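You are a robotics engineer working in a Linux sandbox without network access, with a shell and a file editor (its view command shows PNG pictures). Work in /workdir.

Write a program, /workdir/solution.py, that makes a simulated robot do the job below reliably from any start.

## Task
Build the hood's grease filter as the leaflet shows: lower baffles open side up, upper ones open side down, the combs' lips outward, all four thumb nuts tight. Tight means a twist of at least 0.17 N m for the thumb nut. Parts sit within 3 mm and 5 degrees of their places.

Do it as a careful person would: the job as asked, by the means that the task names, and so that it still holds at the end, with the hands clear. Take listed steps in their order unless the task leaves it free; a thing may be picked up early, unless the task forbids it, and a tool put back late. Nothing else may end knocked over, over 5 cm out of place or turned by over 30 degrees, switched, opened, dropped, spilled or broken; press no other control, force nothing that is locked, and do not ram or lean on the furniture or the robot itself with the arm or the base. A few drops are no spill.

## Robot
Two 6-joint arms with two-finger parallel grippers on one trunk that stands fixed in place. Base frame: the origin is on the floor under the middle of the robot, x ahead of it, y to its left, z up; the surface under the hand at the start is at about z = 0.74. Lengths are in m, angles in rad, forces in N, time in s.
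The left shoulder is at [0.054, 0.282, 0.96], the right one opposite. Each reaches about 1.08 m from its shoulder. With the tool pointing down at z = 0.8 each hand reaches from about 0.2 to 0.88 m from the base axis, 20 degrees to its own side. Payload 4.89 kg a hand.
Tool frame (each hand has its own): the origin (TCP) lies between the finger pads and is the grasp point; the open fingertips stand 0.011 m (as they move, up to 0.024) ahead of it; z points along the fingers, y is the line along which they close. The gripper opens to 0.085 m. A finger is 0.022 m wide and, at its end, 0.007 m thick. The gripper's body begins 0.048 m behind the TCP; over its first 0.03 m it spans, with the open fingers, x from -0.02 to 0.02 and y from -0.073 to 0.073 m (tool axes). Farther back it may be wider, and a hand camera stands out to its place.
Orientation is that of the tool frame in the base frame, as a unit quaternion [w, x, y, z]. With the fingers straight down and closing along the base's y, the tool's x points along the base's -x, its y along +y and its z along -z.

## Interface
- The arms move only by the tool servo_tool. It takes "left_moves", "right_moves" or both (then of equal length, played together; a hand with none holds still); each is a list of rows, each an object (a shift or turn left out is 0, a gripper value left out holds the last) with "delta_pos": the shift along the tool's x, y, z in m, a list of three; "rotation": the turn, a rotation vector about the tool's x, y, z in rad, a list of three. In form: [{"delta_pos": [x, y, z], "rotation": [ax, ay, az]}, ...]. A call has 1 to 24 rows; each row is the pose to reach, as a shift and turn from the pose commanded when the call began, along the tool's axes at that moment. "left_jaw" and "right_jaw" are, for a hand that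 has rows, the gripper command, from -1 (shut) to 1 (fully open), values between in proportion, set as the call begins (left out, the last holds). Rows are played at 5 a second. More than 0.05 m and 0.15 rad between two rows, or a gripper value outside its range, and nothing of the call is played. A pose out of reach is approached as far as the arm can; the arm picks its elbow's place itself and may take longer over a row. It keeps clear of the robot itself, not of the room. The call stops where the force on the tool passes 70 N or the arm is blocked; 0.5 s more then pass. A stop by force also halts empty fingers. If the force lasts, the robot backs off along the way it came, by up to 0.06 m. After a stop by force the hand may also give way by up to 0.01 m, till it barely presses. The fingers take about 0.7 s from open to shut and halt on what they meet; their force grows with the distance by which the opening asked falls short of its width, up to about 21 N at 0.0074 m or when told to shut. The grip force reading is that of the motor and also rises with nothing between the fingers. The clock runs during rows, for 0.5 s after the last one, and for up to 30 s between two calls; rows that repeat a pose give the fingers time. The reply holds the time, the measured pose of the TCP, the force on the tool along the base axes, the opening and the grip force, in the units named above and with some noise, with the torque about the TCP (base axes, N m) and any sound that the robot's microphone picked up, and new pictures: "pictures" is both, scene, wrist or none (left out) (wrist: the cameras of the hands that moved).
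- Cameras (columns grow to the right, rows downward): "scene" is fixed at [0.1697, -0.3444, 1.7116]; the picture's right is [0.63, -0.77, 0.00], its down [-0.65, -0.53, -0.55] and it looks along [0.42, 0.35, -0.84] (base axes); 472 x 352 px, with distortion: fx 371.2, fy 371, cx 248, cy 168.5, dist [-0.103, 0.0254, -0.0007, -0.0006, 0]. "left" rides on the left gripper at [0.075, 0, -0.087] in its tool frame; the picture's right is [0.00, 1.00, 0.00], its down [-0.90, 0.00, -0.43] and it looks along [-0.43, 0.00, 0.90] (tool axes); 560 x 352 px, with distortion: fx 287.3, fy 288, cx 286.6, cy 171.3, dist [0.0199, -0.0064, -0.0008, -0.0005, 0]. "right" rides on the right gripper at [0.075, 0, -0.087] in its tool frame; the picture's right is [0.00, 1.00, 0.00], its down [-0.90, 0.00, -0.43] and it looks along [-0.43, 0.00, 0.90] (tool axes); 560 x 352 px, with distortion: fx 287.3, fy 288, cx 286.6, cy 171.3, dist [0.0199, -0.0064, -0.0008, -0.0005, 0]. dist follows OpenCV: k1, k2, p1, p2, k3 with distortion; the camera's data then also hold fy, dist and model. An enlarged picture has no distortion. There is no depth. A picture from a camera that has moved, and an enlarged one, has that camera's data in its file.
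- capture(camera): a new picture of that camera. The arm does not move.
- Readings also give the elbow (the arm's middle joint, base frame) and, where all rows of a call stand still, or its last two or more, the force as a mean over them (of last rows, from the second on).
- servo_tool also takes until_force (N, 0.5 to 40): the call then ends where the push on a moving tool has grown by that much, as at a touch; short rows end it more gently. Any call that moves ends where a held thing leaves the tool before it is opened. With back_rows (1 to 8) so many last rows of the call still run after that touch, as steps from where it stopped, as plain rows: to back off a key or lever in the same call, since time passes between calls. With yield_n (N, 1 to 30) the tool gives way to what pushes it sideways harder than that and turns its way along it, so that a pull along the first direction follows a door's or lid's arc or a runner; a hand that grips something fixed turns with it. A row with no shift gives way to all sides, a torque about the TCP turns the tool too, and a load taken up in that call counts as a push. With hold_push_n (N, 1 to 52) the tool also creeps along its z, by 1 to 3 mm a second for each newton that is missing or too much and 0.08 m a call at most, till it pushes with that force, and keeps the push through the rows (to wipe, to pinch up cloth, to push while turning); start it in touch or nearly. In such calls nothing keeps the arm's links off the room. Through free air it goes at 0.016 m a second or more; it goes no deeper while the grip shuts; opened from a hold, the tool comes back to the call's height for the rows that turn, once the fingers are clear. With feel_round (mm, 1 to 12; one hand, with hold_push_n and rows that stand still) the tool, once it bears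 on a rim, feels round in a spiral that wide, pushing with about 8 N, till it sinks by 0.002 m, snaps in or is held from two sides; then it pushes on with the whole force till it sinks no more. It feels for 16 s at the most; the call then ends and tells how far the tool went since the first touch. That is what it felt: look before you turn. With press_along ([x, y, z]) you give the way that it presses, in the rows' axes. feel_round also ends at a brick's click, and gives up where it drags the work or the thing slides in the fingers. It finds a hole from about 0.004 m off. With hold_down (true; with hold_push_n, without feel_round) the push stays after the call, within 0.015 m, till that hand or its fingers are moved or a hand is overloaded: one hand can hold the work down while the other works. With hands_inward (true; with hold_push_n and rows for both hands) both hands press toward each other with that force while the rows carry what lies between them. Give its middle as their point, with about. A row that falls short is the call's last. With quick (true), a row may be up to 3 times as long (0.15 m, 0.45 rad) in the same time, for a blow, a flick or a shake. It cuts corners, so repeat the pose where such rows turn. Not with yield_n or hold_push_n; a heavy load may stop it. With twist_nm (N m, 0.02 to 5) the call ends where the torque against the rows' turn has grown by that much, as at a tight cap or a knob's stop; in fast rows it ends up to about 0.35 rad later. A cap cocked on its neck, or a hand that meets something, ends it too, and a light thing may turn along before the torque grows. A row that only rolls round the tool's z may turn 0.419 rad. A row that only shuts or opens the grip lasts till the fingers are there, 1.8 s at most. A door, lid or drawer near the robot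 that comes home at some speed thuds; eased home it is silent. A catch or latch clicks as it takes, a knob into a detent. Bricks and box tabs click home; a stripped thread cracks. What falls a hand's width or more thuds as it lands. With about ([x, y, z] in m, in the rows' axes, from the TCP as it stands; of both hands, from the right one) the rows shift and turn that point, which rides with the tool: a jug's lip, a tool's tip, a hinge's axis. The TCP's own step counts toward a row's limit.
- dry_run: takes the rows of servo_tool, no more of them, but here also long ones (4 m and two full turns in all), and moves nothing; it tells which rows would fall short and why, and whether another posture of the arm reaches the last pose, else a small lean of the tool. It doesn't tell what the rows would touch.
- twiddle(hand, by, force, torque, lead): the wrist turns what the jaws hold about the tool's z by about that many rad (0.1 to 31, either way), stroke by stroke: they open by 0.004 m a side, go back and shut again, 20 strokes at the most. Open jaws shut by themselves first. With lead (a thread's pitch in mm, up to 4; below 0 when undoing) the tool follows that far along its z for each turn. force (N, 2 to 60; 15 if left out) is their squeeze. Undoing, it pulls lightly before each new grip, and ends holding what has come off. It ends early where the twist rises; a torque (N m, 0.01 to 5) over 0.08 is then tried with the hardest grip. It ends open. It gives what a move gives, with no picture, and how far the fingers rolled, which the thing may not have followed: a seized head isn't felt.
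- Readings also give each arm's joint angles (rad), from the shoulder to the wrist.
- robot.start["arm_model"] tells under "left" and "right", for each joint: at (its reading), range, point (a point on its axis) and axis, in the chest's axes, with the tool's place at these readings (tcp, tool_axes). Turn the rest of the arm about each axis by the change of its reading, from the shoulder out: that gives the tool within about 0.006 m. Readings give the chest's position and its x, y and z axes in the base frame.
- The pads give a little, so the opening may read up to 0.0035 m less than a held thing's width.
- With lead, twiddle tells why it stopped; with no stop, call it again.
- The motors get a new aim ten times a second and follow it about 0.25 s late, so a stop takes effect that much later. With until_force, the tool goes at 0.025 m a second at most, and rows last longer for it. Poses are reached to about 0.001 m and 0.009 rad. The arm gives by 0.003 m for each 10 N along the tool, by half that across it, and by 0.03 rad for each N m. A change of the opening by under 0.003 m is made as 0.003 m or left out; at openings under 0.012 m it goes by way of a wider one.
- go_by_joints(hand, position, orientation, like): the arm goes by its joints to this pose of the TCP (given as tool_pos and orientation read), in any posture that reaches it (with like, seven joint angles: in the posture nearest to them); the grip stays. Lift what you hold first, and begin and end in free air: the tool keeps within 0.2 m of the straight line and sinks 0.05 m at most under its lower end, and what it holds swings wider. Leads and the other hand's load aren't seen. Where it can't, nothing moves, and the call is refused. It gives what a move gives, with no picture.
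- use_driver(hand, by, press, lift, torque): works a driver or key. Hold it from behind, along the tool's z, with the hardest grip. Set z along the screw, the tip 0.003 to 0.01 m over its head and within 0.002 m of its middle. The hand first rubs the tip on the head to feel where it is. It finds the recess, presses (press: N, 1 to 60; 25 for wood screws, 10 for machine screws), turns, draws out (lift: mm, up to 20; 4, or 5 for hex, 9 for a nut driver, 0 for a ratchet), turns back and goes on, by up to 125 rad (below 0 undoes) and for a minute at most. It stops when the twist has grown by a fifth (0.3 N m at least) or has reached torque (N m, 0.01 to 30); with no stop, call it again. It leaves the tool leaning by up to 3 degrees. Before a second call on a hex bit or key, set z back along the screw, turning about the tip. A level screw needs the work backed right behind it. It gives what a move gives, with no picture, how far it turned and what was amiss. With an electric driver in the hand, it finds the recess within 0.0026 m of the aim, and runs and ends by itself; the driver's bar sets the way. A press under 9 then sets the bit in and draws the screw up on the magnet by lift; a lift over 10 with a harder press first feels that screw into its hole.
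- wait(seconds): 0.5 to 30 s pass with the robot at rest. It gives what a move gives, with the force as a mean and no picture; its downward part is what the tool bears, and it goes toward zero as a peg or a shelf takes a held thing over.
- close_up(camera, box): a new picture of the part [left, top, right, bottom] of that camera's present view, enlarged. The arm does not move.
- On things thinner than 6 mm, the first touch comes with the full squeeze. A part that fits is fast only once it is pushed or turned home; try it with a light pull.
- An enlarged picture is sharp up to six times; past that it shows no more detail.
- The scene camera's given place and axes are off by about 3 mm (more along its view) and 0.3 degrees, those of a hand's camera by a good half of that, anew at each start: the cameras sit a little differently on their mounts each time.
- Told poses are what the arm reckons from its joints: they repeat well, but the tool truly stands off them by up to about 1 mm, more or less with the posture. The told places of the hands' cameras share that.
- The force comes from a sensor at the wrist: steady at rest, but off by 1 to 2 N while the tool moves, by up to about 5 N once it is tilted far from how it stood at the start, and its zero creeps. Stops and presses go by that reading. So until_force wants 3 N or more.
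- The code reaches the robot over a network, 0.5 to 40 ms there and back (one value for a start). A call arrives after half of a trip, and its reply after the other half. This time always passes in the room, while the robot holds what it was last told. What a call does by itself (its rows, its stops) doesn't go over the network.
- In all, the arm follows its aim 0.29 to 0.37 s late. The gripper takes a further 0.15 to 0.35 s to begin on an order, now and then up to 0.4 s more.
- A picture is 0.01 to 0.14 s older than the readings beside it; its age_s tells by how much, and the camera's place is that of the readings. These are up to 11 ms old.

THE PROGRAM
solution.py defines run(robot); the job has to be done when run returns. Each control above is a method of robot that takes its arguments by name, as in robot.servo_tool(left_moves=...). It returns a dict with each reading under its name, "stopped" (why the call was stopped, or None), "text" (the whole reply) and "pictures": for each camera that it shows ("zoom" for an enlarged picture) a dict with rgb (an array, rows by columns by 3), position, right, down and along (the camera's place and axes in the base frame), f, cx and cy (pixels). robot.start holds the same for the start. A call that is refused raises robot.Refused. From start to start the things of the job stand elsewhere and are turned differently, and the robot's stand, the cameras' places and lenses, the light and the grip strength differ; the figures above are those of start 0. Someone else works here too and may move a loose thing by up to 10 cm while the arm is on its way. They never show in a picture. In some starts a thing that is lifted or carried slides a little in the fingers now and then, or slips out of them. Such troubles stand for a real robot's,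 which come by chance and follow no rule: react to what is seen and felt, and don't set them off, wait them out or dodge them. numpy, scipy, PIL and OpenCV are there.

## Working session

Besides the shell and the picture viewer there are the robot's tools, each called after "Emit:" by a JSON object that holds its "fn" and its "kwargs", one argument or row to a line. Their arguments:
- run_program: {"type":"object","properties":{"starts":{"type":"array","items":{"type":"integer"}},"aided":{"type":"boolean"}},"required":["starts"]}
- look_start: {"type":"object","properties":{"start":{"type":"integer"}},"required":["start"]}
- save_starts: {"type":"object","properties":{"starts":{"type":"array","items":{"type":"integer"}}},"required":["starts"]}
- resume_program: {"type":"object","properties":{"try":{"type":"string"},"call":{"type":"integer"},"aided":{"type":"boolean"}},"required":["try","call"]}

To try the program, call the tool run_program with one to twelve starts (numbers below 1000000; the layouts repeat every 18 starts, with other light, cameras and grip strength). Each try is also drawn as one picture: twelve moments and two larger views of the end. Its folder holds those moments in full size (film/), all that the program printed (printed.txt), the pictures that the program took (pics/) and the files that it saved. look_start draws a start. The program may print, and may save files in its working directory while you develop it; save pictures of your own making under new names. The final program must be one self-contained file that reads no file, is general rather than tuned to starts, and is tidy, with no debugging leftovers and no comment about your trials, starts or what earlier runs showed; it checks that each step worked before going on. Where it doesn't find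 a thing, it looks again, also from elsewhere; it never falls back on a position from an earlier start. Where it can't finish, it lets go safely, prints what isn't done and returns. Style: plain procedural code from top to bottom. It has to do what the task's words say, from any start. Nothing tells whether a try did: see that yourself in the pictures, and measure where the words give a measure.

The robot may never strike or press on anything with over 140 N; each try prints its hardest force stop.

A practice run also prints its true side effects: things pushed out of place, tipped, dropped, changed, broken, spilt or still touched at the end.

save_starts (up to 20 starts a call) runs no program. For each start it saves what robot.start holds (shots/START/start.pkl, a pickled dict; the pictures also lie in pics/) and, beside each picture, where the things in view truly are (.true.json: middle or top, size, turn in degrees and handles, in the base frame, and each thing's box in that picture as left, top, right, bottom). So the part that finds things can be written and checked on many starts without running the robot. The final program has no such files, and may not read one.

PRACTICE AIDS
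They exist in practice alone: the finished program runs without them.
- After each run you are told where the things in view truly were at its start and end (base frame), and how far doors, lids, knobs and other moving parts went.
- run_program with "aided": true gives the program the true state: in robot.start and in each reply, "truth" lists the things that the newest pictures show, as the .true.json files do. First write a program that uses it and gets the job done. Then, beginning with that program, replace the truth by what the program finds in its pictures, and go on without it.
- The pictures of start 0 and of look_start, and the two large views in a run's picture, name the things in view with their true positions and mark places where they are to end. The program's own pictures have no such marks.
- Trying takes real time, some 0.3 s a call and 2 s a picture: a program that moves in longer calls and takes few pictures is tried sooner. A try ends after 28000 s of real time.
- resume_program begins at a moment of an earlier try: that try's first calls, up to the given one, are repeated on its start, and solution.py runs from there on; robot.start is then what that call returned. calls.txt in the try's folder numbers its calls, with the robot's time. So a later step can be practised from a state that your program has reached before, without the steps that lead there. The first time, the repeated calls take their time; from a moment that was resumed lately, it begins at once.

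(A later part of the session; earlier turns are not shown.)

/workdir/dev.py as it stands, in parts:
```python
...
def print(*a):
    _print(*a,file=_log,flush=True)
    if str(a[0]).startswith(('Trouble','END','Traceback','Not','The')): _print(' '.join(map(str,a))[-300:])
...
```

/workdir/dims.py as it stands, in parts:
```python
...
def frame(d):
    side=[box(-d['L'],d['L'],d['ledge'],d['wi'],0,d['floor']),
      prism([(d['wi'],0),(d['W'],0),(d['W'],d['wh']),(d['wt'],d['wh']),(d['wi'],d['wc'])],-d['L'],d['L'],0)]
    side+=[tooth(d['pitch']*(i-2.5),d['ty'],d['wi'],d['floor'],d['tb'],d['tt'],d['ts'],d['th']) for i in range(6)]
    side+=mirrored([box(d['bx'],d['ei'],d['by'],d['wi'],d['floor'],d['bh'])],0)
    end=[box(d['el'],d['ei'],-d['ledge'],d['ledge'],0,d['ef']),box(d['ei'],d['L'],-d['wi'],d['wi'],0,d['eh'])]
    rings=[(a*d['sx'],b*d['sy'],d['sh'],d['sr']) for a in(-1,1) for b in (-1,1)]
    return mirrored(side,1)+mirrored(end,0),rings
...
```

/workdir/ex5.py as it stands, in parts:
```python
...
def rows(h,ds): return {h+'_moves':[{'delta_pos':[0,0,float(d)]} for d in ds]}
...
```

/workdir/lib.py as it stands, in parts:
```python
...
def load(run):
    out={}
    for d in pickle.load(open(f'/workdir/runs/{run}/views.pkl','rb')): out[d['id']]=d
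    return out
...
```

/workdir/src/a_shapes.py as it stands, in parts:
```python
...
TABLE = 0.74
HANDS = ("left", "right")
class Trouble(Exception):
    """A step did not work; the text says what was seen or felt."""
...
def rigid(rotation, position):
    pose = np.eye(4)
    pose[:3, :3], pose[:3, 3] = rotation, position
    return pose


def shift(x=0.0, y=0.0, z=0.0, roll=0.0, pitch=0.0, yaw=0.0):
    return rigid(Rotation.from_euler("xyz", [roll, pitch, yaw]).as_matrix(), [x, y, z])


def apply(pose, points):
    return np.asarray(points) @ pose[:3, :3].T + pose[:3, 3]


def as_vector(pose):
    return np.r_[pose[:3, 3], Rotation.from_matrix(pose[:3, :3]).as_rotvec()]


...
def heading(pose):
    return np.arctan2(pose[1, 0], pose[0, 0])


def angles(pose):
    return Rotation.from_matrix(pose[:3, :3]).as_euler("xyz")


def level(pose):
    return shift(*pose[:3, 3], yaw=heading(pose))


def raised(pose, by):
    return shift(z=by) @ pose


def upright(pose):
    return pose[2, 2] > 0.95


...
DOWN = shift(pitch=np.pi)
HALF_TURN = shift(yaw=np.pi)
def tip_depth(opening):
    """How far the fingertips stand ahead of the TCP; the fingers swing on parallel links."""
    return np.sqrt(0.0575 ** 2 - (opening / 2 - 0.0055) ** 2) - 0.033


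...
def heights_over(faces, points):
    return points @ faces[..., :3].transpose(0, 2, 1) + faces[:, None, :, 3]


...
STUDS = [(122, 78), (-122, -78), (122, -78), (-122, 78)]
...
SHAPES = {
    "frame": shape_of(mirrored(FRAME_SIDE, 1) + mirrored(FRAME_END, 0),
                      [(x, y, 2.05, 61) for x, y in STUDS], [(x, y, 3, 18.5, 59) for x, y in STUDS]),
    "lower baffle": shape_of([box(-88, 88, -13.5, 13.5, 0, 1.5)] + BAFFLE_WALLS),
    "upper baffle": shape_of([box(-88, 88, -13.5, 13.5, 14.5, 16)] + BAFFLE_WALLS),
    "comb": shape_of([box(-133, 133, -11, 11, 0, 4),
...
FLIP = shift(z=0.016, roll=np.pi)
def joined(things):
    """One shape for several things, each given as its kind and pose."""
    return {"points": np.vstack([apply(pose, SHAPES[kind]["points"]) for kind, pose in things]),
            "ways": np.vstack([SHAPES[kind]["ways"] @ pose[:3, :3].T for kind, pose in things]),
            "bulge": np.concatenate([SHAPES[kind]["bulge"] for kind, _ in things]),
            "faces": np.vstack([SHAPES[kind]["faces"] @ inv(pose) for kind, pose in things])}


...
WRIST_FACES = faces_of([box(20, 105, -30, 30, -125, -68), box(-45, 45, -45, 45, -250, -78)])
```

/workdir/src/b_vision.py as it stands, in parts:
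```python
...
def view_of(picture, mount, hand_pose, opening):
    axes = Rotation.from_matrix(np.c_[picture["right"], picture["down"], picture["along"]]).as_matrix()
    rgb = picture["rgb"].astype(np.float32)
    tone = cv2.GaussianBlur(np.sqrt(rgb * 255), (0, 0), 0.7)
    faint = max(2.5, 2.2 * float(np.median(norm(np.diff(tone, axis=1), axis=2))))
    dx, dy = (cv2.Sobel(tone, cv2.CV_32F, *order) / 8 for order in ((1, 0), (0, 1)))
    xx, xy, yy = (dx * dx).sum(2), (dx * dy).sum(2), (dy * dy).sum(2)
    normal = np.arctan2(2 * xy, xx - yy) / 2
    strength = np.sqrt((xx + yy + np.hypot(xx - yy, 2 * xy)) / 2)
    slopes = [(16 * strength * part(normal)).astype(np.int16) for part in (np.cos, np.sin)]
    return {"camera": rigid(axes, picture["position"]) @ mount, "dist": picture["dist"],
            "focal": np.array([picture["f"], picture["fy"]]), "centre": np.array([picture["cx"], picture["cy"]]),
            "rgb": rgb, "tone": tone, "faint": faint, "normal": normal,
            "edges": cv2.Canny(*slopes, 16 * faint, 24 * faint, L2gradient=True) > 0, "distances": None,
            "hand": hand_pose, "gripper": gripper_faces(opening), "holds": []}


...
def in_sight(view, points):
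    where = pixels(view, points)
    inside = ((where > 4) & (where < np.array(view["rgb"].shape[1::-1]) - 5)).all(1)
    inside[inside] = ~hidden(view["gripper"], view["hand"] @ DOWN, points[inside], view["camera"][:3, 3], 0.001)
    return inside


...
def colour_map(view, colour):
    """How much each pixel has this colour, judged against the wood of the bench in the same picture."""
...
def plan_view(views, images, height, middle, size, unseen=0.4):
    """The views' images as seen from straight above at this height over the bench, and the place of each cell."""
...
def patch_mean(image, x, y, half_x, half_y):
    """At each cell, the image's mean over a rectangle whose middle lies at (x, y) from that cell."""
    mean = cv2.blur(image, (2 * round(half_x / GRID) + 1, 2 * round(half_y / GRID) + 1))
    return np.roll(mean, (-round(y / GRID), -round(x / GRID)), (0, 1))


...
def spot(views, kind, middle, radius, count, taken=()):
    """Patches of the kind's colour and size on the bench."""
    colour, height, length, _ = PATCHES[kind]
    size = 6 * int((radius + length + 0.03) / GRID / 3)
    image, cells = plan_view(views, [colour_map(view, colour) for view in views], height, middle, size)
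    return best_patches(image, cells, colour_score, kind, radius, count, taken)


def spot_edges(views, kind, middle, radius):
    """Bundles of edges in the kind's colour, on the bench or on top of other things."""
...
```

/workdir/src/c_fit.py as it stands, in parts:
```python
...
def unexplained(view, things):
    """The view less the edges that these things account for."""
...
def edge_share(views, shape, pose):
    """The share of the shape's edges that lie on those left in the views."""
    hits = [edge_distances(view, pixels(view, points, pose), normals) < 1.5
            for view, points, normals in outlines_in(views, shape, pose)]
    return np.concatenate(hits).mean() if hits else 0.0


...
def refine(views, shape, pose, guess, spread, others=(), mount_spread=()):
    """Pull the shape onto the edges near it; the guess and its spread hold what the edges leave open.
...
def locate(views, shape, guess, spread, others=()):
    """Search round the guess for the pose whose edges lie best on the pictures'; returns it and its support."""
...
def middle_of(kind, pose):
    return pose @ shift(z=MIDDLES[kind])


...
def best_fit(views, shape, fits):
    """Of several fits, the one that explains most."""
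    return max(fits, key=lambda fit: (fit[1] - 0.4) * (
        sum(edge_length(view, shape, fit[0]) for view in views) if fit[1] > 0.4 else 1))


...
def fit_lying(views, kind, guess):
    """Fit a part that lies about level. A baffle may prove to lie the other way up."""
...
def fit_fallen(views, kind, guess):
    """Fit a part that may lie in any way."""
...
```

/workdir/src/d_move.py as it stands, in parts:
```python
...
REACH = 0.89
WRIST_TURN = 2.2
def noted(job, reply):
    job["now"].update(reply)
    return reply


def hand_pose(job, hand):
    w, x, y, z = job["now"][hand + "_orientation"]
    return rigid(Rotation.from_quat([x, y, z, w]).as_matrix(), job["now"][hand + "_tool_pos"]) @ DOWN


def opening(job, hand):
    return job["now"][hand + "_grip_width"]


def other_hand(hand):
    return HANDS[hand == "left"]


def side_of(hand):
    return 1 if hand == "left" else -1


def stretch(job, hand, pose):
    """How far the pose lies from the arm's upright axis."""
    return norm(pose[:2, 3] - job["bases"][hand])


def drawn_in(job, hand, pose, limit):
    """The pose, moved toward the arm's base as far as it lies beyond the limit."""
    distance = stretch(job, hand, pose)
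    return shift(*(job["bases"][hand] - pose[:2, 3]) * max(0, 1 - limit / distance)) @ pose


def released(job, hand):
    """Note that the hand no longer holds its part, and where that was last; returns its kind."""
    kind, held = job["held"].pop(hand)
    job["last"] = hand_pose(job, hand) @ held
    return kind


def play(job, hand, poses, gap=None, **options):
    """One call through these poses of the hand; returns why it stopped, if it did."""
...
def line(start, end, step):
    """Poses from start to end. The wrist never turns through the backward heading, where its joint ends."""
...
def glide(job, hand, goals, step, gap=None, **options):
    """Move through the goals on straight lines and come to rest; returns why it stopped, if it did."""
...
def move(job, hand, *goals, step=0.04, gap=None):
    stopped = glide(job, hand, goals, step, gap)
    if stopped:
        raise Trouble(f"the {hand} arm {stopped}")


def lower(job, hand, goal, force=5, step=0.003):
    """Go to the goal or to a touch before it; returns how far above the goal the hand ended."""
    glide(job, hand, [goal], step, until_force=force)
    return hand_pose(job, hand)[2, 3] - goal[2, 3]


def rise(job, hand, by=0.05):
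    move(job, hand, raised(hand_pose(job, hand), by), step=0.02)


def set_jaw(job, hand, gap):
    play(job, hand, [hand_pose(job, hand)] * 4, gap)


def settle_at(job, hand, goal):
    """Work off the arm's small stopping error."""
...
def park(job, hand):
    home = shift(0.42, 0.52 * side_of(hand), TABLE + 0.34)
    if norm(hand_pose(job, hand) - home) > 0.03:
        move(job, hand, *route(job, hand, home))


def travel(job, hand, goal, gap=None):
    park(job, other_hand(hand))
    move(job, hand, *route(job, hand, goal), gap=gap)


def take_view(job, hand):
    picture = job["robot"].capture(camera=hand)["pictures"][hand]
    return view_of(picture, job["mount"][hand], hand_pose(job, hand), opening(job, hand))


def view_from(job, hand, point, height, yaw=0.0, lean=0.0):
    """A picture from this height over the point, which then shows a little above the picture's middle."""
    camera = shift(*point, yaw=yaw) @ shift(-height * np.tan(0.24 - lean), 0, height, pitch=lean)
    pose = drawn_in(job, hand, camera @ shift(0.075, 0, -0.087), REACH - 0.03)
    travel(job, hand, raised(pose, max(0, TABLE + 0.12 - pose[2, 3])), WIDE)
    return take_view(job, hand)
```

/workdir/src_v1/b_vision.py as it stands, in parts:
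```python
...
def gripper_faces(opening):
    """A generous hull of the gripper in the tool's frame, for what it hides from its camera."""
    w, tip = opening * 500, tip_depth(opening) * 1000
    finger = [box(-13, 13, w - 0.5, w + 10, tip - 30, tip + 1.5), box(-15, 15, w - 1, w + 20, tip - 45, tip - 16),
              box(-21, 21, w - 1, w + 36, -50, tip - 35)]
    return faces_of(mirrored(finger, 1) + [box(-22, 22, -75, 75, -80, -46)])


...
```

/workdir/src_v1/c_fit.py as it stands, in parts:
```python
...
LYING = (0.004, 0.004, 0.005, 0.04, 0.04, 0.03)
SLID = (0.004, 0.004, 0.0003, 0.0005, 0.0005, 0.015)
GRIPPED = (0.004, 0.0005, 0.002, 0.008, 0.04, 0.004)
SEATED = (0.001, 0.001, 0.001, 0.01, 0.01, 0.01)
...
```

```bash
cd /workdir; python3 - <<'E'
import json,glob
S=set()
for f in glob.glob('/workdir/shots/*/pics/*left*.json')+glob.glob('/workdir/shots/*/pics/*right*.json'):
    if 'true' in f: continue
    d=json.load(open(f)); S.add((d.get('model'),len(d.get('dist',[])),d.get('dist',[0]*5)[4], 'fy' in d))
print(S)
p='/workdir/src/b_vision.py'; s=open(p).read()
s=s.replace('''"dist": picture["dist"],
            "focal": np.array([picture["f"], picture["fy"]]), "centre": np.array([picture["cx"], picture["cy"]]),
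            "rgb": rgb, "tone": tone, "faint": faint, "normal": normal,''','''"dist": picture.get("dist", [0] * 5),
            "focal": np.array([picture["f"], picture.get("fy", picture["f"])]),
            "centre": np.array([picture["cx"], picture["cy"]]),
            "rgb": rgb, "tone": tone, "faint": faint, "normal": normal,''')
open(p,'w').write(s)
E
cat > src/e_find.py <<'E'


# ---------------------------------------------------------------- finding the things

# The leaflet's steps in their order, with each part's place in the frame.
PLACES = {
    "lower baffle": [shift(x, 0, 0.0025, yaw=np.pi / 2) for x in (-0.092, -0.046, 0, 0.046, 0.092)],
    "comb": [turn @ shift(0, 0.078, 0.0185) for turn in (np.eye(4), HALF_TURN)],
    "upper baffle": [shift(x, 0, 0.0225, yaw=np.pi / 2) for x in (-0.069, -0.023, 0.023, 0.069)],
    "rail": [shift(0, y, 0.0385) for y in (-0.078, 0.078)],
    "handle": [shift(x, 0, 0.0465, yaw=np.pi / 2) for x in (-0.122, 0.122)],
    "nut": [shift(x / 1000, y / 1000, 0.0503) for x, y in STUDS],
}
BENCH_MIDDLE, BENCH_RADIUS = np.array([0.62, 0.13]), 0.75
GOOD_FIT = 0.45


def assembly(job, frame=np.eye(4)):
    """The frame at this pose and the parts that are in it."""
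    return [("frame", frame)] + [(kind, frame @ PLACES[kind][number]) for kind, number in job["placed"]]


def known(job):
    return assembly(job, job["frame"]) + job["loose"]


def free_places(job, kind):
    return [number for number in range(len(PLACES[kind])) if (kind, number) not in job["placed"]]


def missing(job, kind):
    return len(free_places(job, kind)) - sum(other == kind for other, _ in job["loose"])


def nearer_hand(job, pose):
    return min(HANDS, key=lambda hand: stretch(job, hand, pose))


def crosswise(pose):
    """The hand's heading at which the thing lies across its camera's picture."""
    return np.arctan(np.tan(heading(pose) + np.pi / 2))


def wander(job):
    """A small shift of the viewpoints, a new one for each search."""
    job["searches"] += 1
    return 0.03 * np.array([np.cos(2.4 * job["searches"]), np.sin(2.4 * job["searches"])])


def survey(job):
    """Each hand's pictures of its half of the bench."""
    rows, (ahead, aside) = (0.46, 0.62, 0.78), wander(job)
    return {hand: [view_from(job, hand, (x + ahead, y + aside, TABLE), 0.42, lean=0.2)
                   for y, xs in ((outer, rows), (inner, rows[::-1])) for x in xs]
            for hand, outer, inner in (("right", -0.4, -0.1), ("left", 0.56, 0.2))}


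def look_round(job, pose):
    """Three pictures of the surroundings of a place."""
    middle = pose[:2, 3] + wander(job) / 2
    return [view_from(job, nearer_hand(job, pose), (*(middle + offset), TABLE), 0.34, lean=0.2)
            for offset in ((-0.06, 0), (0.07, -0.08), (0.07, 0.08))]


def close_view(job, hand, kind, pose, lean):
    yaw = 0 if kind == "nut" else crosswise(pose)
    return view_from(job, hand, middle_of(kind, pose)[:3, 3], 0.19, yaw, lean)


def best_views(views, kind, pose, count):
    """The views that show most of the thing, most nearly from above."""
    points = apply(pose, SHAPES[kind]["points"][::7])
    return sorted(views, key=lambda view: -in_sight(view, points).mean()
                  / norm(view["camera"][:3, 3] - pose[:3, 3]))[:count]


def fit_frame(job, views, guess, spread=SLID):
    """Fit the filter as a whole, then the frame alone, since its parts have some play."""
    things = assembly(job)
    pose, support = locate(views, joined(things), level(raised(guess, TABLE - guess[2, 3])), spread)
    parts = [(kind, pose @ place) for kind, place in things[1:]]
    return level(refine(views, SHAPES["frame"], pose, pose, [0.0005] * 5 + [0.003], parts)[0]), support


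def see_frame(job, views):
    pose, support = fit_frame(job, views, job["frame"])
    if support < GOOD_FIT:
        raise Trouble("the frame does not show where it was")
    job["frame"] = pose


def find_frame(job, views):
    """Search the views for the frame; returns whether it was found. Its ends are alike and keep their names."""
    guesses = [pose if np.cos(heading(pose) - heading(job["frame"])) > 0 else pose @ HALF_TURN
               for _, pose in spot(views, "frame", BENCH_MIDDLE, BENCH_RADIUS, 3)]
    fits = [fit_frame(job, best_views(views, "frame", guess, 2), guess, (0.005, 0.005, 0.002, 0.004, 0.004, 0.03))
            for guess in guesses + [job["frame"]]]
    pose, support = max(fits, key=lambda fit: fit[1])
    if support > GOOD_FIT:
        job["frame"] = pose
    return support > GOOD_FIT


def calibrate(job, hand, views):
    """Find how the hand's camera truly sits, from pictures of the frame taken from several sides."""
    point = drawn_in(job, hand, job["frame"], 0.78)[:3, 3]
    close = [view_from(job, hand, point, 0.26, yaw, lean) for yaw, lean in ((-1.5, 0), (0, -0.3), (0, 0.5), (1.5, 0))]
    guess = fit_frame(job, close, job["frame"])[0]
    guess[2, 3] = TABLE
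    pose, support, mount = refine(views + close, SHAPES["frame"], guess, guess,
                                  (0.004, 0.004, 0.0003, 0.0005, 0.0005, 0.015), (), [0.002] * 3 + [0.004] * 3)
    if support < GOOD_FIT:
        raise Trouble(f"the {hand} camera's pictures of the frame do not agree")
    job["frame"], job["mount"][hand] = level(pose), job["mount"][hand] @ mount
    for view in views:
        view["camera"] = view["camera"] @ mount


def take_stock(job, views, middle=BENCH_MIDDLE, radius=BENCH_RADIUS):
    """Add to the list of loose parts those that are missing from it and lie in the open in these views."""
    for kinds in (["comb"], ["handle"], ["rail"], ["lower baffle", "upper baffle"], ["nut"]):
        count, fits = sum(missing(job, kind) for kind in kinds), []
        for score, pose in spot(views, kinds[0], middle, radius, count + 4, known(job)) if count else []:
            pose[2, 3] = TABLE + (0.014 if kinds[0] in ("comb", "rail") else 0.006)
            pose, support = fit_lying(best_views(views, kinds[0], pose, 3), kinds[0], pose)
            fits.append((score + 2 * support, pose))
        for merit, pose in sorted(fits, key=lambda fit: -fit[0]):
            ways = [(kind, pose @ turn) for kind, turn in zip(kinds, (np.eye(4), FLIP)) if missing(job, kind)]
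            if merit > 1.5 and ways:
                job["loose"].append(max(ways, key=lambda way: way[1][2, 2]))


def bare_places(views):
    """Places on the bare bench between the arms that have room for any part, the handiest first."""
    middle = np.array([0.42, 0.03])
    images = [np.max([colour_map(view, colour) for colour in ("grey", "red", "brass")], 0) for view in views]
    image, cells = plan_view(views, images, 0, middle, 360)
    clutter = patch_mean(cv2.erode(image, np.ones((5, 5))), 0, 0, 0.07, 0.17)
    cells = cells[90:270:10, 90:270:10].reshape(-1, 3)
    cost = clutter[90:270:10, 90:270:10].ravel() + 0.1 * norm(cells[:, :2] - middle, axis=1)
    return cells[np.argsort(cost)[:60]]


def get_bearings(job):
    views = survey(job)
    if not find_frame(job, views["left"] + views["right"]):
        raise Trouble("the frame was not found")
    for hand in HANDS:
        calibrate(job, hand, views[hand])
    take_stock(job, views["left"] + views["right"])
    job["bare"] = bare_places(views["left"] + views["right"])


def search_bench(job):
    views = sum(survey(job).values(), [])
    find_frame(job, views)
    job["loose"] = []
    take_stock(job, views)


def look_closely(job, kind, pose):
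    """A fresh fit of a loose part from close by, or None if there is no such part."""
    hand = nearer_hand(job, pose)
    views = [unexplained(close_view(job, hand, kind, pose, lean), known(job)) for lean in (-0.4, 0)]
    fit = fit_lying(views, kind, pose)
    if fit[1] < 0.6 or not upright(fit[0]):
        views.append(unexplained(close_view(job, hand, kind, pose, 0.6), known(job)))
        fallen = fit_fallen(views, kind, pose)
        fit = best_fit(views, SHAPES[kind], [fallen, fit_lying(views, kind, fallen[0]), fit_lying(views, kind, pose)])
    return fit[0] if fit[1] > GOOD_FIT and edge_share(views, SHAPES[kind], fit[0]) > 0.3 else None


def search_near(job, kind, place, views):
    """Bring the list of loose parts near a place up to date, and look there for a fallen part of this kind."""
    loose, job["loose"] = job["loose"], []
    for other, pose in loose:
        support = 1
        if norm(pose[:2, 3] - place[:2, 3]) < 0.2:
            pose, support = locate(views, SHAPES[other], pose, LYING)
        if support > GOOD_FIT:
            job["loose"].append((other, pose))
    take_stock(job, views, place[:2, 3], 0.22)
    if missing(job, kind):
        views = [unexplained(view, known(job)) for view in views]
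        fits = [fit_fallen(views, kind, pose @ shift(z=-MIDDLES[kind]))
                for _, pose in spot_edges(views, kind, place[:2, 3], 0.2)]
        merits = [(support + edge_share(views, SHAPES[kind], pose), pose) for pose, support in fits]
        for merit, pose in sorted(merits, key=lambda entry: -entry[0])[:2]:
            pose = look_closely(job, kind, pose) if merit > 0.7 else None
            if pose is not None:
                job["loose"].insert(0, (kind, pose))
                return
E
cat > src/f_job.py <<'E'


# ---------------------------------------------------------------- taking a part up

# For each kind: its width between the fingers, where they take it (along, across), and how far down their tips go.
# A baffle is taken off its middle so that its end shows in the hand's camera.
GRIPS = {
    "lower baffle": (0.030, 0.016, 0, 0.005),
    "upper baffle": (0.030, 0.016, 0, 0.004),
    "comb": (0.0256, 0, 0.0018, 0.002),
    "rail": (0.022, 0, 0, 0.001),
    "handle": (0.014, 0, 0, 0.022),
    "nut": (0.024, 0, 0, 0.0075),
}
# How much wider than a part the fingers open.
SPARE = 0.008
# How far the hand may lean near the bench: with its camera below it, and with its camera above it.
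LEANS = (-0.26, 1.08)


def known_points(job):
    return joined(known(job))["points"]


def can_reach(job, hand, pose, limit=REACH):
    return stretch(job, hand, pose) < limit and abs(heading(pose)) < WRIST_TURN


def fair_grasps(kind, pose):
    """The grasps with which an upright part can go straight into the filter."""
    width, along, across, tips = GRIPS[kind]
    roll, pitch, yaw = angles(pose)
    pose = shift(*pose[:3, 3], roll * (abs(roll) > 0.1), pitch * (abs(pitch) > 0.02), yaw)
    ways = [(pose, 0), (pose, np.pi)]
    if kind == "nut":
        ways = [(shift(*pose[:3, 3], yaw=yaw), 0) for yaw in np.linspace(-1.5, 1.5, 11)]
    grips = [(pose, shift(0, across, tips + tip_depth(width), yaw=turn) @ shift(-along)) for pose, turn in ways]
    return [{"hand": pose @ grip, "held": inv(grip), "width": width, "fair": True, "cost": 0} for pose, grip in grips]


def grasp_across(kind, pose, base, depth, cost=0):
    """The grasp, turned like base, in which the fingers reach so deep over the part's section at base."""
    points = apply(inv(base) @ pose, SHAPES[kind]["points"])
    points = points[np.abs(points[:, 0]) < 0.011]
    tips = max(points[:, 2].max() - depth, points[:, 2].min() + 0.002)
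    across = points[points[:, 2] > tips - 0.003, 1]
    hand = base @ shift(0, (across.min() + across.max()) / 2, tips + tip_depth(np.ptp(across)))
    return {"hand": hand, "held": inv(hand) @ pose, "width": np.ptp(across), "fair": False, "cost": cost}


def rough_grasps(kind, pose):
    """Grasps that will lift a part however it lies, to set it down better."""
    middle = middle_of(kind, pose)
    if kind == "nut":
        toward = np.arctan2(pose[1, 2], pose[0, 2]) if pose[2, 2] > -0.9 else np.pi
        ways = [(LEANS[0], toward + turn, 1) for turn in (np.pi, 0)] + [(0, toward + k * np.pi / 6, 3) for k in range(12)]
        return [grasp_across(kind, pose, shift(*middle[:3, 3], pitch=lean, yaw=yaw), 0.015, cost)
                for lean, yaw, cost in ways]
    grasps = []
    for turn in (np.eye(4), HALF_TURN):
        roll, pitch, yaw = angles(middle @ turn)
        roll, pitch = np.clip((roll + np.pi / 4) % (np.pi / 2) - np.pi / 4, -0.35, 0.35), np.clip(pitch, -0.26, 0.26)
        for along in (-0.07, -0.048, -0.025, 0.025, 0.048, 0.07):
            base = shift(*apply(middle, (along, 0, 0)), roll, pitch, yaw)
            grasps += [grasp_across(kind, pose, base, depth, 1 + 20 * abs(along) + extra)
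                       for depth, extra in ((0.014, 0), (0.007, 1))]
    return grasps


def room_for(job, points, grasp):
    """How far the open gripper stays from these points; a grasp that has been blocked before has no room."""
    if any(norm(grasp["hand"][:3, 3] - other[:3, 3]) < 0.004 and abs(grasp["hand"][:3, 0] @ other[:3, 0]) > 0.98
           for other in job["blocked"]):
        return -0.005
    faces = np.vstack([gripper_faces(grasp["width"] + SPARE), WRIST_FACES])
    return heights_over(faces, apply(inv(grasp["hand"] @ DOWN), points)).max(2).min()


def targets(job, hand, kind, held):
    """The free places that this hand can bring its part to, in order, each with the part's pose in the frame."""
    found = []
    for number in free_places(job, kind):
        turns = [0] if kind == "comb" else np.arange(4) * np.pi / 2 if kind == "nut" else [0, np.pi]
        seats = [PLACES[kind][number] @ shift(yaw=turn) for turn in turns]
        seat = min(seats, key=lambda seat: abs(heading(job["frame"] @ seat @ inv(held))))
        if can_reach(job, hand, job["frame"] @ seat @ inv(held)):
            found.append((number, seat))
    return found


def worth_passing(hand, kind, held):
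    """Whether a long part comes nearer to upright when the other hand takes it a quarter turn further round."""
    return kind != "nut" and held[2, 2] < 0.7 and -side_of(hand) * held[1, 2] > -0.7


def plan_grasp(job, kind, pose):
    """The best hand and grasp for a part, and whether the fingers have room there."""
    points, options = known_points(job), []
    for grasp in (fair_grasps(kind, pose) if upright(pose) else []) + rough_grasps(kind, pose):
        room = room_for(job, points, grasp)
        for hand in HANDS:
            useful = (targets(job, hand, kind, grasp["held"]) if grasp["fair"]
                      else worth_passing(hand, kind, grasp["held"]))
            cost = (grasp["cost"] + 0.9 * (not useful) + 0.3 * (hand != nearer_hand(job, pose))
                    + 0.02 * abs(heading(grasp["hand"])) + 20 * max(0, 0.01 - room) + 3000 * max(0, -room))
            if can_reach(job, hand, grasp["hand"], REACH + 0.025):
                options.append((cost, hand, grasp, room > -0.0015))
    if not options:
        raise Trouble(f"a {kind} lies out of reach")
    return min(options, key=lambda option: option[0])[1:]


def make_room(job, hand, kind, pose, grasp):
    """Press lightly on a part that lies too close to its neighbour and slide it aside."""
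    neighbours = cKDTree(known_points(job))
    steps = [shift(*(by * level(grasp["hand"])[:3, 1])) for by in (-0.02, 0.02, -0.012, 0.012)]
    step = max(steps, key=lambda step: neighbours.query(apply(step @ pose, SHAPES[kind]["points"]))[0].min())
    travel(job, hand, raised(grasp["hand"], 0.035), max(grasp["width"] - 0.01, 0))
    lower(job, hand, grasp["hand"], 4)
    play(job, hand, line(hand_pose(job, hand), step @ hand_pose(job, hand), 0.003), hold_push_n=5)
    rise(job, hand)
    job["loose"].insert(0, (kind, step @ pose))


def see_held(job, hand, views, spread=GRIPPED):
    """Measure how the part sits in the fingers: it stays put in the views while its background shifts."""
    kind, held = job["held"][hand]
    views = [dict(view, camera=inv(view["hand"]) @ view["camera"], hand=np.eye(4)) for view in views]
    held, support = locate(views, SHAPES[kind], held, spread)
    if support < GOOD_FIT:
        raise Trouble(f"the {kind} does not show in the fingers as it should")
    job["held"][hand] = kind, held
    return held


def let_go(job, hand):
    """Open just enough to clear the part and draw back."""
    released(job, hand)
    set_jaw(job, hand, opening(job, hand) + SPARE)
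    move(job, hand, hand_pose(job, hand) @ shift(z=0.05), step=0.02)


def lift(job, hand, by):
    """Raise the held part gently; one that is caught is let go where it is."""
    if glide(job, hand, [raised(hand_pose(job, hand), by)], 0.005, until_force=6):
        kind = job["held"][hand][0]
        let_go(job, hand)
        raise Trouble(f"the {kind} is caught and does not come up")


def grip(job, hand, kind, grasp):
    """Go down over the part from just above it and shut the fingers on it."""
    glide(job, hand, [grasp["hand"]], 0.005, until_force=4)
    held = inv(hand_pose(job, hand)) @ grasp["hand"] @ grasp["held"]
    if norm(held[:3, 3] - grasp["held"][:3, 3]) > 0.004:
        job["blocked"].append(grasp["hand"])
        raise Trouble(f"the fingers met something above the {kind}")
    set_jaw(job, hand, 0)
    width = opening(job, hand)
    if width < 0.002 or grasp["fair"] and abs(width - grasp["width"]) > 0.004:
        job["blocked"] += [grasp["hand"]] * (width >= 0.002)
        raise Trouble(f"the fingers shut to {width:.4f} m, which is no {kind}")
    job["held"][hand] = kind, raised(grasp["held"], held[2, 3] - grasp["held"][2, 3])


def pick(job, hand, kind, grasp):
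    travel(job, hand, grasp["hand"] @ shift(z=0.035), grasp["width"] + SPARE)
    grip(job, hand, kind, grasp)
    job["blocked"].append(grasp["hand"])
    lift(job, hand, 0.04)
    job["blocked"].clear()
    if grasp["fair"]:
        see_held(job, hand, [take_view(job, hand)], (0.0005,) + GRIPPED[1:])


def pass_over(job, hand):
    """Hand a long part to the other hand, which takes it a quarter turn further round."""
    taker, quarter = other_hand(hand), side_of(hand) * np.pi / 2
    travel(job, hand, shift(0.45, 0.03, TABLE + 0.2, roll=-quarter / 2))
    kind, held = job["held"][hand]
    base = hand_pose(job, hand) @ shift(np.copysign(0.05, middle_of(kind, held)[0, 3]), roll=quarter)
    grasp = grasp_across(kind, hand_pose(job, hand) @ held, base, 0.014)
    move(job, taker, grasp["hand"] @ shift(z=0.15), grasp["hand"] @ shift(z=0.04), gap=grasp["width"] + 2 * SPARE)
    grip(job, taker, kind, grasp)
    let_go(job, hand)
    move(job, hand, hand_pose(job, hand) @ shift(z=0.1))


def put_aside(job, hand):
    """Set the held part down on the bare bench, where both hands reach it; a nut is stood up as far as it goes."""
    kind, held = job["held"][hand]
    lean = np.arctan2(1e-6 - held[0, 2], held[2, 2]) if kind == "nut" else np.arctan(held[2, 0] / held[0, 0])
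    pose = shift(pitch=np.clip(lean, *LEANS), yaw=side_of(hand) * np.pi / 2) @ held
    points = known_points(job)
    point = max(job["bare"], key=lambda point: min((np.abs(points - point)[:, :2] - (0.06, 0.16)).max(1).min(), 0))
    pose[:3, 3] = 0
    pose[:3, 3] = point - (0, 0, apply(pose, SHAPES[kind]["points"])[:, 2].min())
    travel(job, hand, raised(pose, 0.04) @ inv(held))
    lower(job, hand, raised(pose, -0.006) @ inv(held), 4)
    let_go(job, hand)
    job["loose"].insert(0, (kind, pose))


# ---------------------------------------------------------------- putting a part in

STUD_TIP = 0.061
# A part that stops less than this above its place is in it; a nut then sits on the start of its thread.
ENTERED = 0.0078
TWIST = 0.23


def overlook(job, hand, over):
    """A pose at the same height and heading from which the camera sees one whole side of the frame."""
    turn = heading(inv(job["frame"]) @ over)
    pose = job["frame"] @ shift(yaw=turn) @ shift(-0.076 if abs(np.cos(turn)) > 0.7 else -0.033)
    return drawn_in(job, hand, rigid(over[:3, :3], [pose[0, 3], pose[1, 3], over[2, 3]]), REACH)


def line_up(job, hand, seat):
    """Hold the part over its place and judge part and frame in the same pictures; returns the hand's goal."""
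    for _ in range(4):
        kind, before = job["held"][hand]
        over = raised(job["frame"] @ seat, STUD_TIP + 0.02 - seat[2, 3]) @ inv(before)
        views = []
        for pose in (overlook(job, hand, over), over):
            travel(job, hand, pose)
            views.append(take_view(job, hand))
        held = see_held(job, hand, views)
        see_frame(job, [dict(view, holds=[(kind, view["hand"] @ held)]) for view in views])
        goal = job["frame"] @ seat @ inv(held)
        if norm(goal[:2, 3] - over[:2, 3]) < 0.003 and norm(as_vector(inv(before) @ held)[3:5]) < 0.04:
            return goal
    raise Trouble(f"the {kind} would not stay lined up")


def seat_part(job, hand, seat):
    """Lower the part into its place by touch; one that lands on a stud feels round for it."""
    kind = job["held"][hand][0]
    entry = 0.02 if "baffle" in kind else STUD_TIP + 0.005 - seat[2, 3]
    for _ in range(3):
        goal = line_up(job, hand, seat)
        move(job, hand, raised(goal, STUD_TIP + 0.012 - seat[2, 3]), raised(goal, entry), step=0.015)
        settle_at(job, hand, raised(goal, entry))
        lower(job, hand, raised(goal, -0.002))
        if hand_pose(job, hand)[2, 3] - goal[2, 3] > ENTERED and "baffle" not in kind:
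            play(job, hand, [hand_pose(job, hand)] * 2, hold_push_n=5, feel_round=5)
        short = hand_pose(job, hand)[2, 3] - goal[2, 3]
        if short < ENTERED + 0.001 * (kind == "nut"):
            let_go(job, hand)
            return
        lift(job, hand, STUD_TIP + 0.02 - seat[2, 3] - short)
    raise Trouble(f"the {kind} stopped {short:.3f} m above its place")


def place_of(job, kind, pose):
    """The number of the free place that the part lies in, if any."""
    for number in free_places(job, kind):
        error = inv(job["frame"] @ PLACES[kind][number]) @ pose
        along = error[0, 0] if kind == "comb" else abs(error[0, 0])
        if kind == "nut":
            lies_in = norm(error[:2, 3]) < 0.004 and abs(error[2, 3] - 0.003) < 0.007 and upright(error)
        else:
            lies_in = norm(error[:3, 3]) < 0.003 and min(along, error[2, 2]) > np.cos(0.08)
        if lies_in:
            return number
    return None


def overview(job, hand):
    view = view_from(job, hand, job["frame"][:3, 3], 0.28, crosswise(job["frame"]))
    see_frame(job, [view])
    return view


def shows_in_place(job, views, kind, number):
    """Whether a part that is left out of the list of placed ones shows in this place."""
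    place = job["frame"] @ PLACES[kind][number]
    pose, support = locate(views, SHAPES[kind], place, SEATED, assembly(job, job["frame"])[1:])
    return support > GOOD_FIT and place_of(job, kind, pose) == number


def check_layer(job, hand, kind):
    """Look at the placed parts of this kind. One that is found lying elsewhere counts as loose again."""
    view = overview(job, hand)
    for number in [number for other, number in job["placed"] if other == kind]:
        place = job["frame"] @ PLACES[kind][number]
        job["placed"].remove((kind, number))
        try:
            seen = shows_in_place(job, [view], kind, number) or shows_in_place(
                job, [close_view(job, hand, kind, place, lean) for lean in (-0.4, 0)], kind, number)
            if not seen:
                search_near(job, kind, place, look_round(job, place))
        finally:
            if missing(job, kind):
                job["placed"].append((kind, number))


def add_part(job, kind):
    """Fetch one loose part of this kind and put it into the filter, or a step nearer to it."""
    if missing(job, kind) == len(free_places(job, kind)):
        search_bench(job)
    index = next((i for i, (other, _) in enumerate(job["loose"]) if other == kind), None)
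    if index is None:
        raise Trouble(f"no loose {kind} was found")
    job["last"] = job["loose"].pop(index)[1]
    pose = look_closely(job, kind, job["last"])
    if pose is None:
        raise Trouble(f"the {kind} is not where it was")
    if place_of(job, kind, pose) is not None:
        job["placed"].append((kind, place_of(job, kind, pose)))
        return
    hand, grasp, has_room = plan_grasp(job, kind, pose)
    if not has_room or len(job["blocked"]) > 2:
        job["blocked"].clear()
        make_room(job, hand, kind, pose, grasp)
        return
    pick(job, hand, kind, grasp)
    held = job["held"][hand][1]
    places = targets(job, hand, kind, held) if grasp["fair"] else []
    if places:
        seat_part(job, hand, places[0][1])
        job["placed"].append((kind, places[0][0]))
        if kind != "nut":
            check_layer(job, hand, kind)
    elif worth_passing(hand, kind, held):
        pass_over(job, hand)
        put_aside(job, other_hand(hand))
    else:
        put_aside(job, hand)


def tighten(job, number):
    """Turn a nut that sits on its stud till the wrist feels that it is tight."""
    hand, width = nearer_hand(job, job["frame"] @ PLACES["nut"][number]), GRIPS["nut"][0]
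    overview(job, hand)
    job["last"] = job["frame"] @ PLACES["nut"][number]
    tips_on_seat = shift(*job["last"][:3, 3]) @ shift(z=tip_depth(width))
    travel(job, hand, raised(tips_on_seat, 0.035), width + SPARE + 0.002)
    for height in (0.012, 0.0075, 0.0075):
        lower(job, hand, raised(tips_on_seat, height), 4)
        stopped = noted(job, job["robot"].twiddle(hand=hand, by=31, lead=1.0, torque=TWIST))["stopped"]
        if stopped:
            break
    rise(job, hand)
    reached = re.search(r"at about ([\d.]+) N m", stopped or "")
    if "torque asked" not in (stopped or "") and not (reached and float(reached[1]) >= 0.19):
        job["placed"].remove(("nut", number))
        raise Trouble(f"the nut did not get tight: {stopped or 'it turns on and on'}")
    job["tight"].add(number)
    check_layer(job, hand, "nut")


# ---------------------------------------------------------------- the job

PATIENCE = 14


def free_hands(job):
    """Set down what the hands hold and take them up out of the way."""
    for hand in HANDS:
        if hand not in job["held"] and hand_pose(job, hand)[2, 3] < TABLE + 0.115:
            set_jaw(job, hand, opening(job, hand) + SPARE)
            rise(job, hand)
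    for hand in list(job["held"]):
        put_aside(job, hand)


def recover(job, kind):
    """After a trouble: empty the hands, then look again at the filter and where the part was last."""
    last = job["last"]
    free_hands(job)
    views = look_round(job, job["frame"])
    if not find_frame(job, views):
        search_bench(job)
    search_near(job, kind, job["frame"], views)
    if missing(job, kind) and norm(last[:2, 3] - job["frame"][:2, 3]) > 0.05:
        search_near(job, kind, last, look_round(job, last))


def undone(job):
    """What is left to do, in its order: a kind of part to put in, or the number of a nut to tighten."""
    slack = [number for kind, number in job["placed"] if kind == "nut" and number not in job["tight"]]
    return [("nut", number) for number in slack] + [(kind, None) for kind in PLACES for _ in free_places(job, kind)]


def new_job(robot):
    bases = {hand: np.array(robot.start["chest position"][:2]) + robot.start["arm_model"][hand]["point"][0][:2]
             for hand in HANDS}
    return {"robot": robot, "now": dict(robot.start), "bases": bases, "mount": {hand: np.eye(4) for hand in HANDS},
            "frame": shift(*BENCH_MIDDLE, TABLE), "last": shift(*BENCH_MIDDLE, TABLE), "bare": None, "searches": 0,
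            "loose": [], "placed": [], "tight": set(), "held": {}, "blocked": []}


def build(job):
    """Work through the steps till all are done or PATIENCE tries in a row have brought the job no further."""
    best, idle, troubled = 0, 0, False
    while undone(job) and idle < PATIENCE:
        try:
            kind, nut = undone(job)[0]
            if job["bare"] is None:
                get_bearings(job)
            elif troubled:
                recover(job, kind)
            elif nut is None:
                add_part(job, kind)
            else:
                tighten(job, nut)
            troubled = False
        except (Trouble, job["robot"].Refused) as trouble:
            print("Trouble:", trouble)
            troubled = True
        done = len(job["placed"]) + len(job["tight"])
        best, idle = max(best, done), 0 if done > best else idle + 1


def finish(job):
    """Leave the hands empty and clear of the filter, and say how far the job got."""
    try:
        free_hands(job)
    except (Trouble, job["robot"].Refused) as trouble:
        print("Trouble:", trouble)
    for hand in HANDS:
        try:
            if hand in job["held"]:
                lower(job, hand, raised(hand_pose(job, hand), TABLE + 0.03 - hand_pose(job, hand)[2, 3]))
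                let_go(job, hand)
            park(job, hand)
        except (Trouble, job["robot"].Refused) as trouble:
            print("Trouble:", trouble)
    for kind, nut in undone(job):
        print(f"Not done: a {kind} is not in its place." if nut is None else "Not done: a nut is not tight.")
    if not undone(job):
        print("The filter is built and its four nuts are tight.")


def run(robot):
    job = new_job(robot)
    build(job)
    finish(job)
E
```

```text
{('radial', 5, 0, True)}
```

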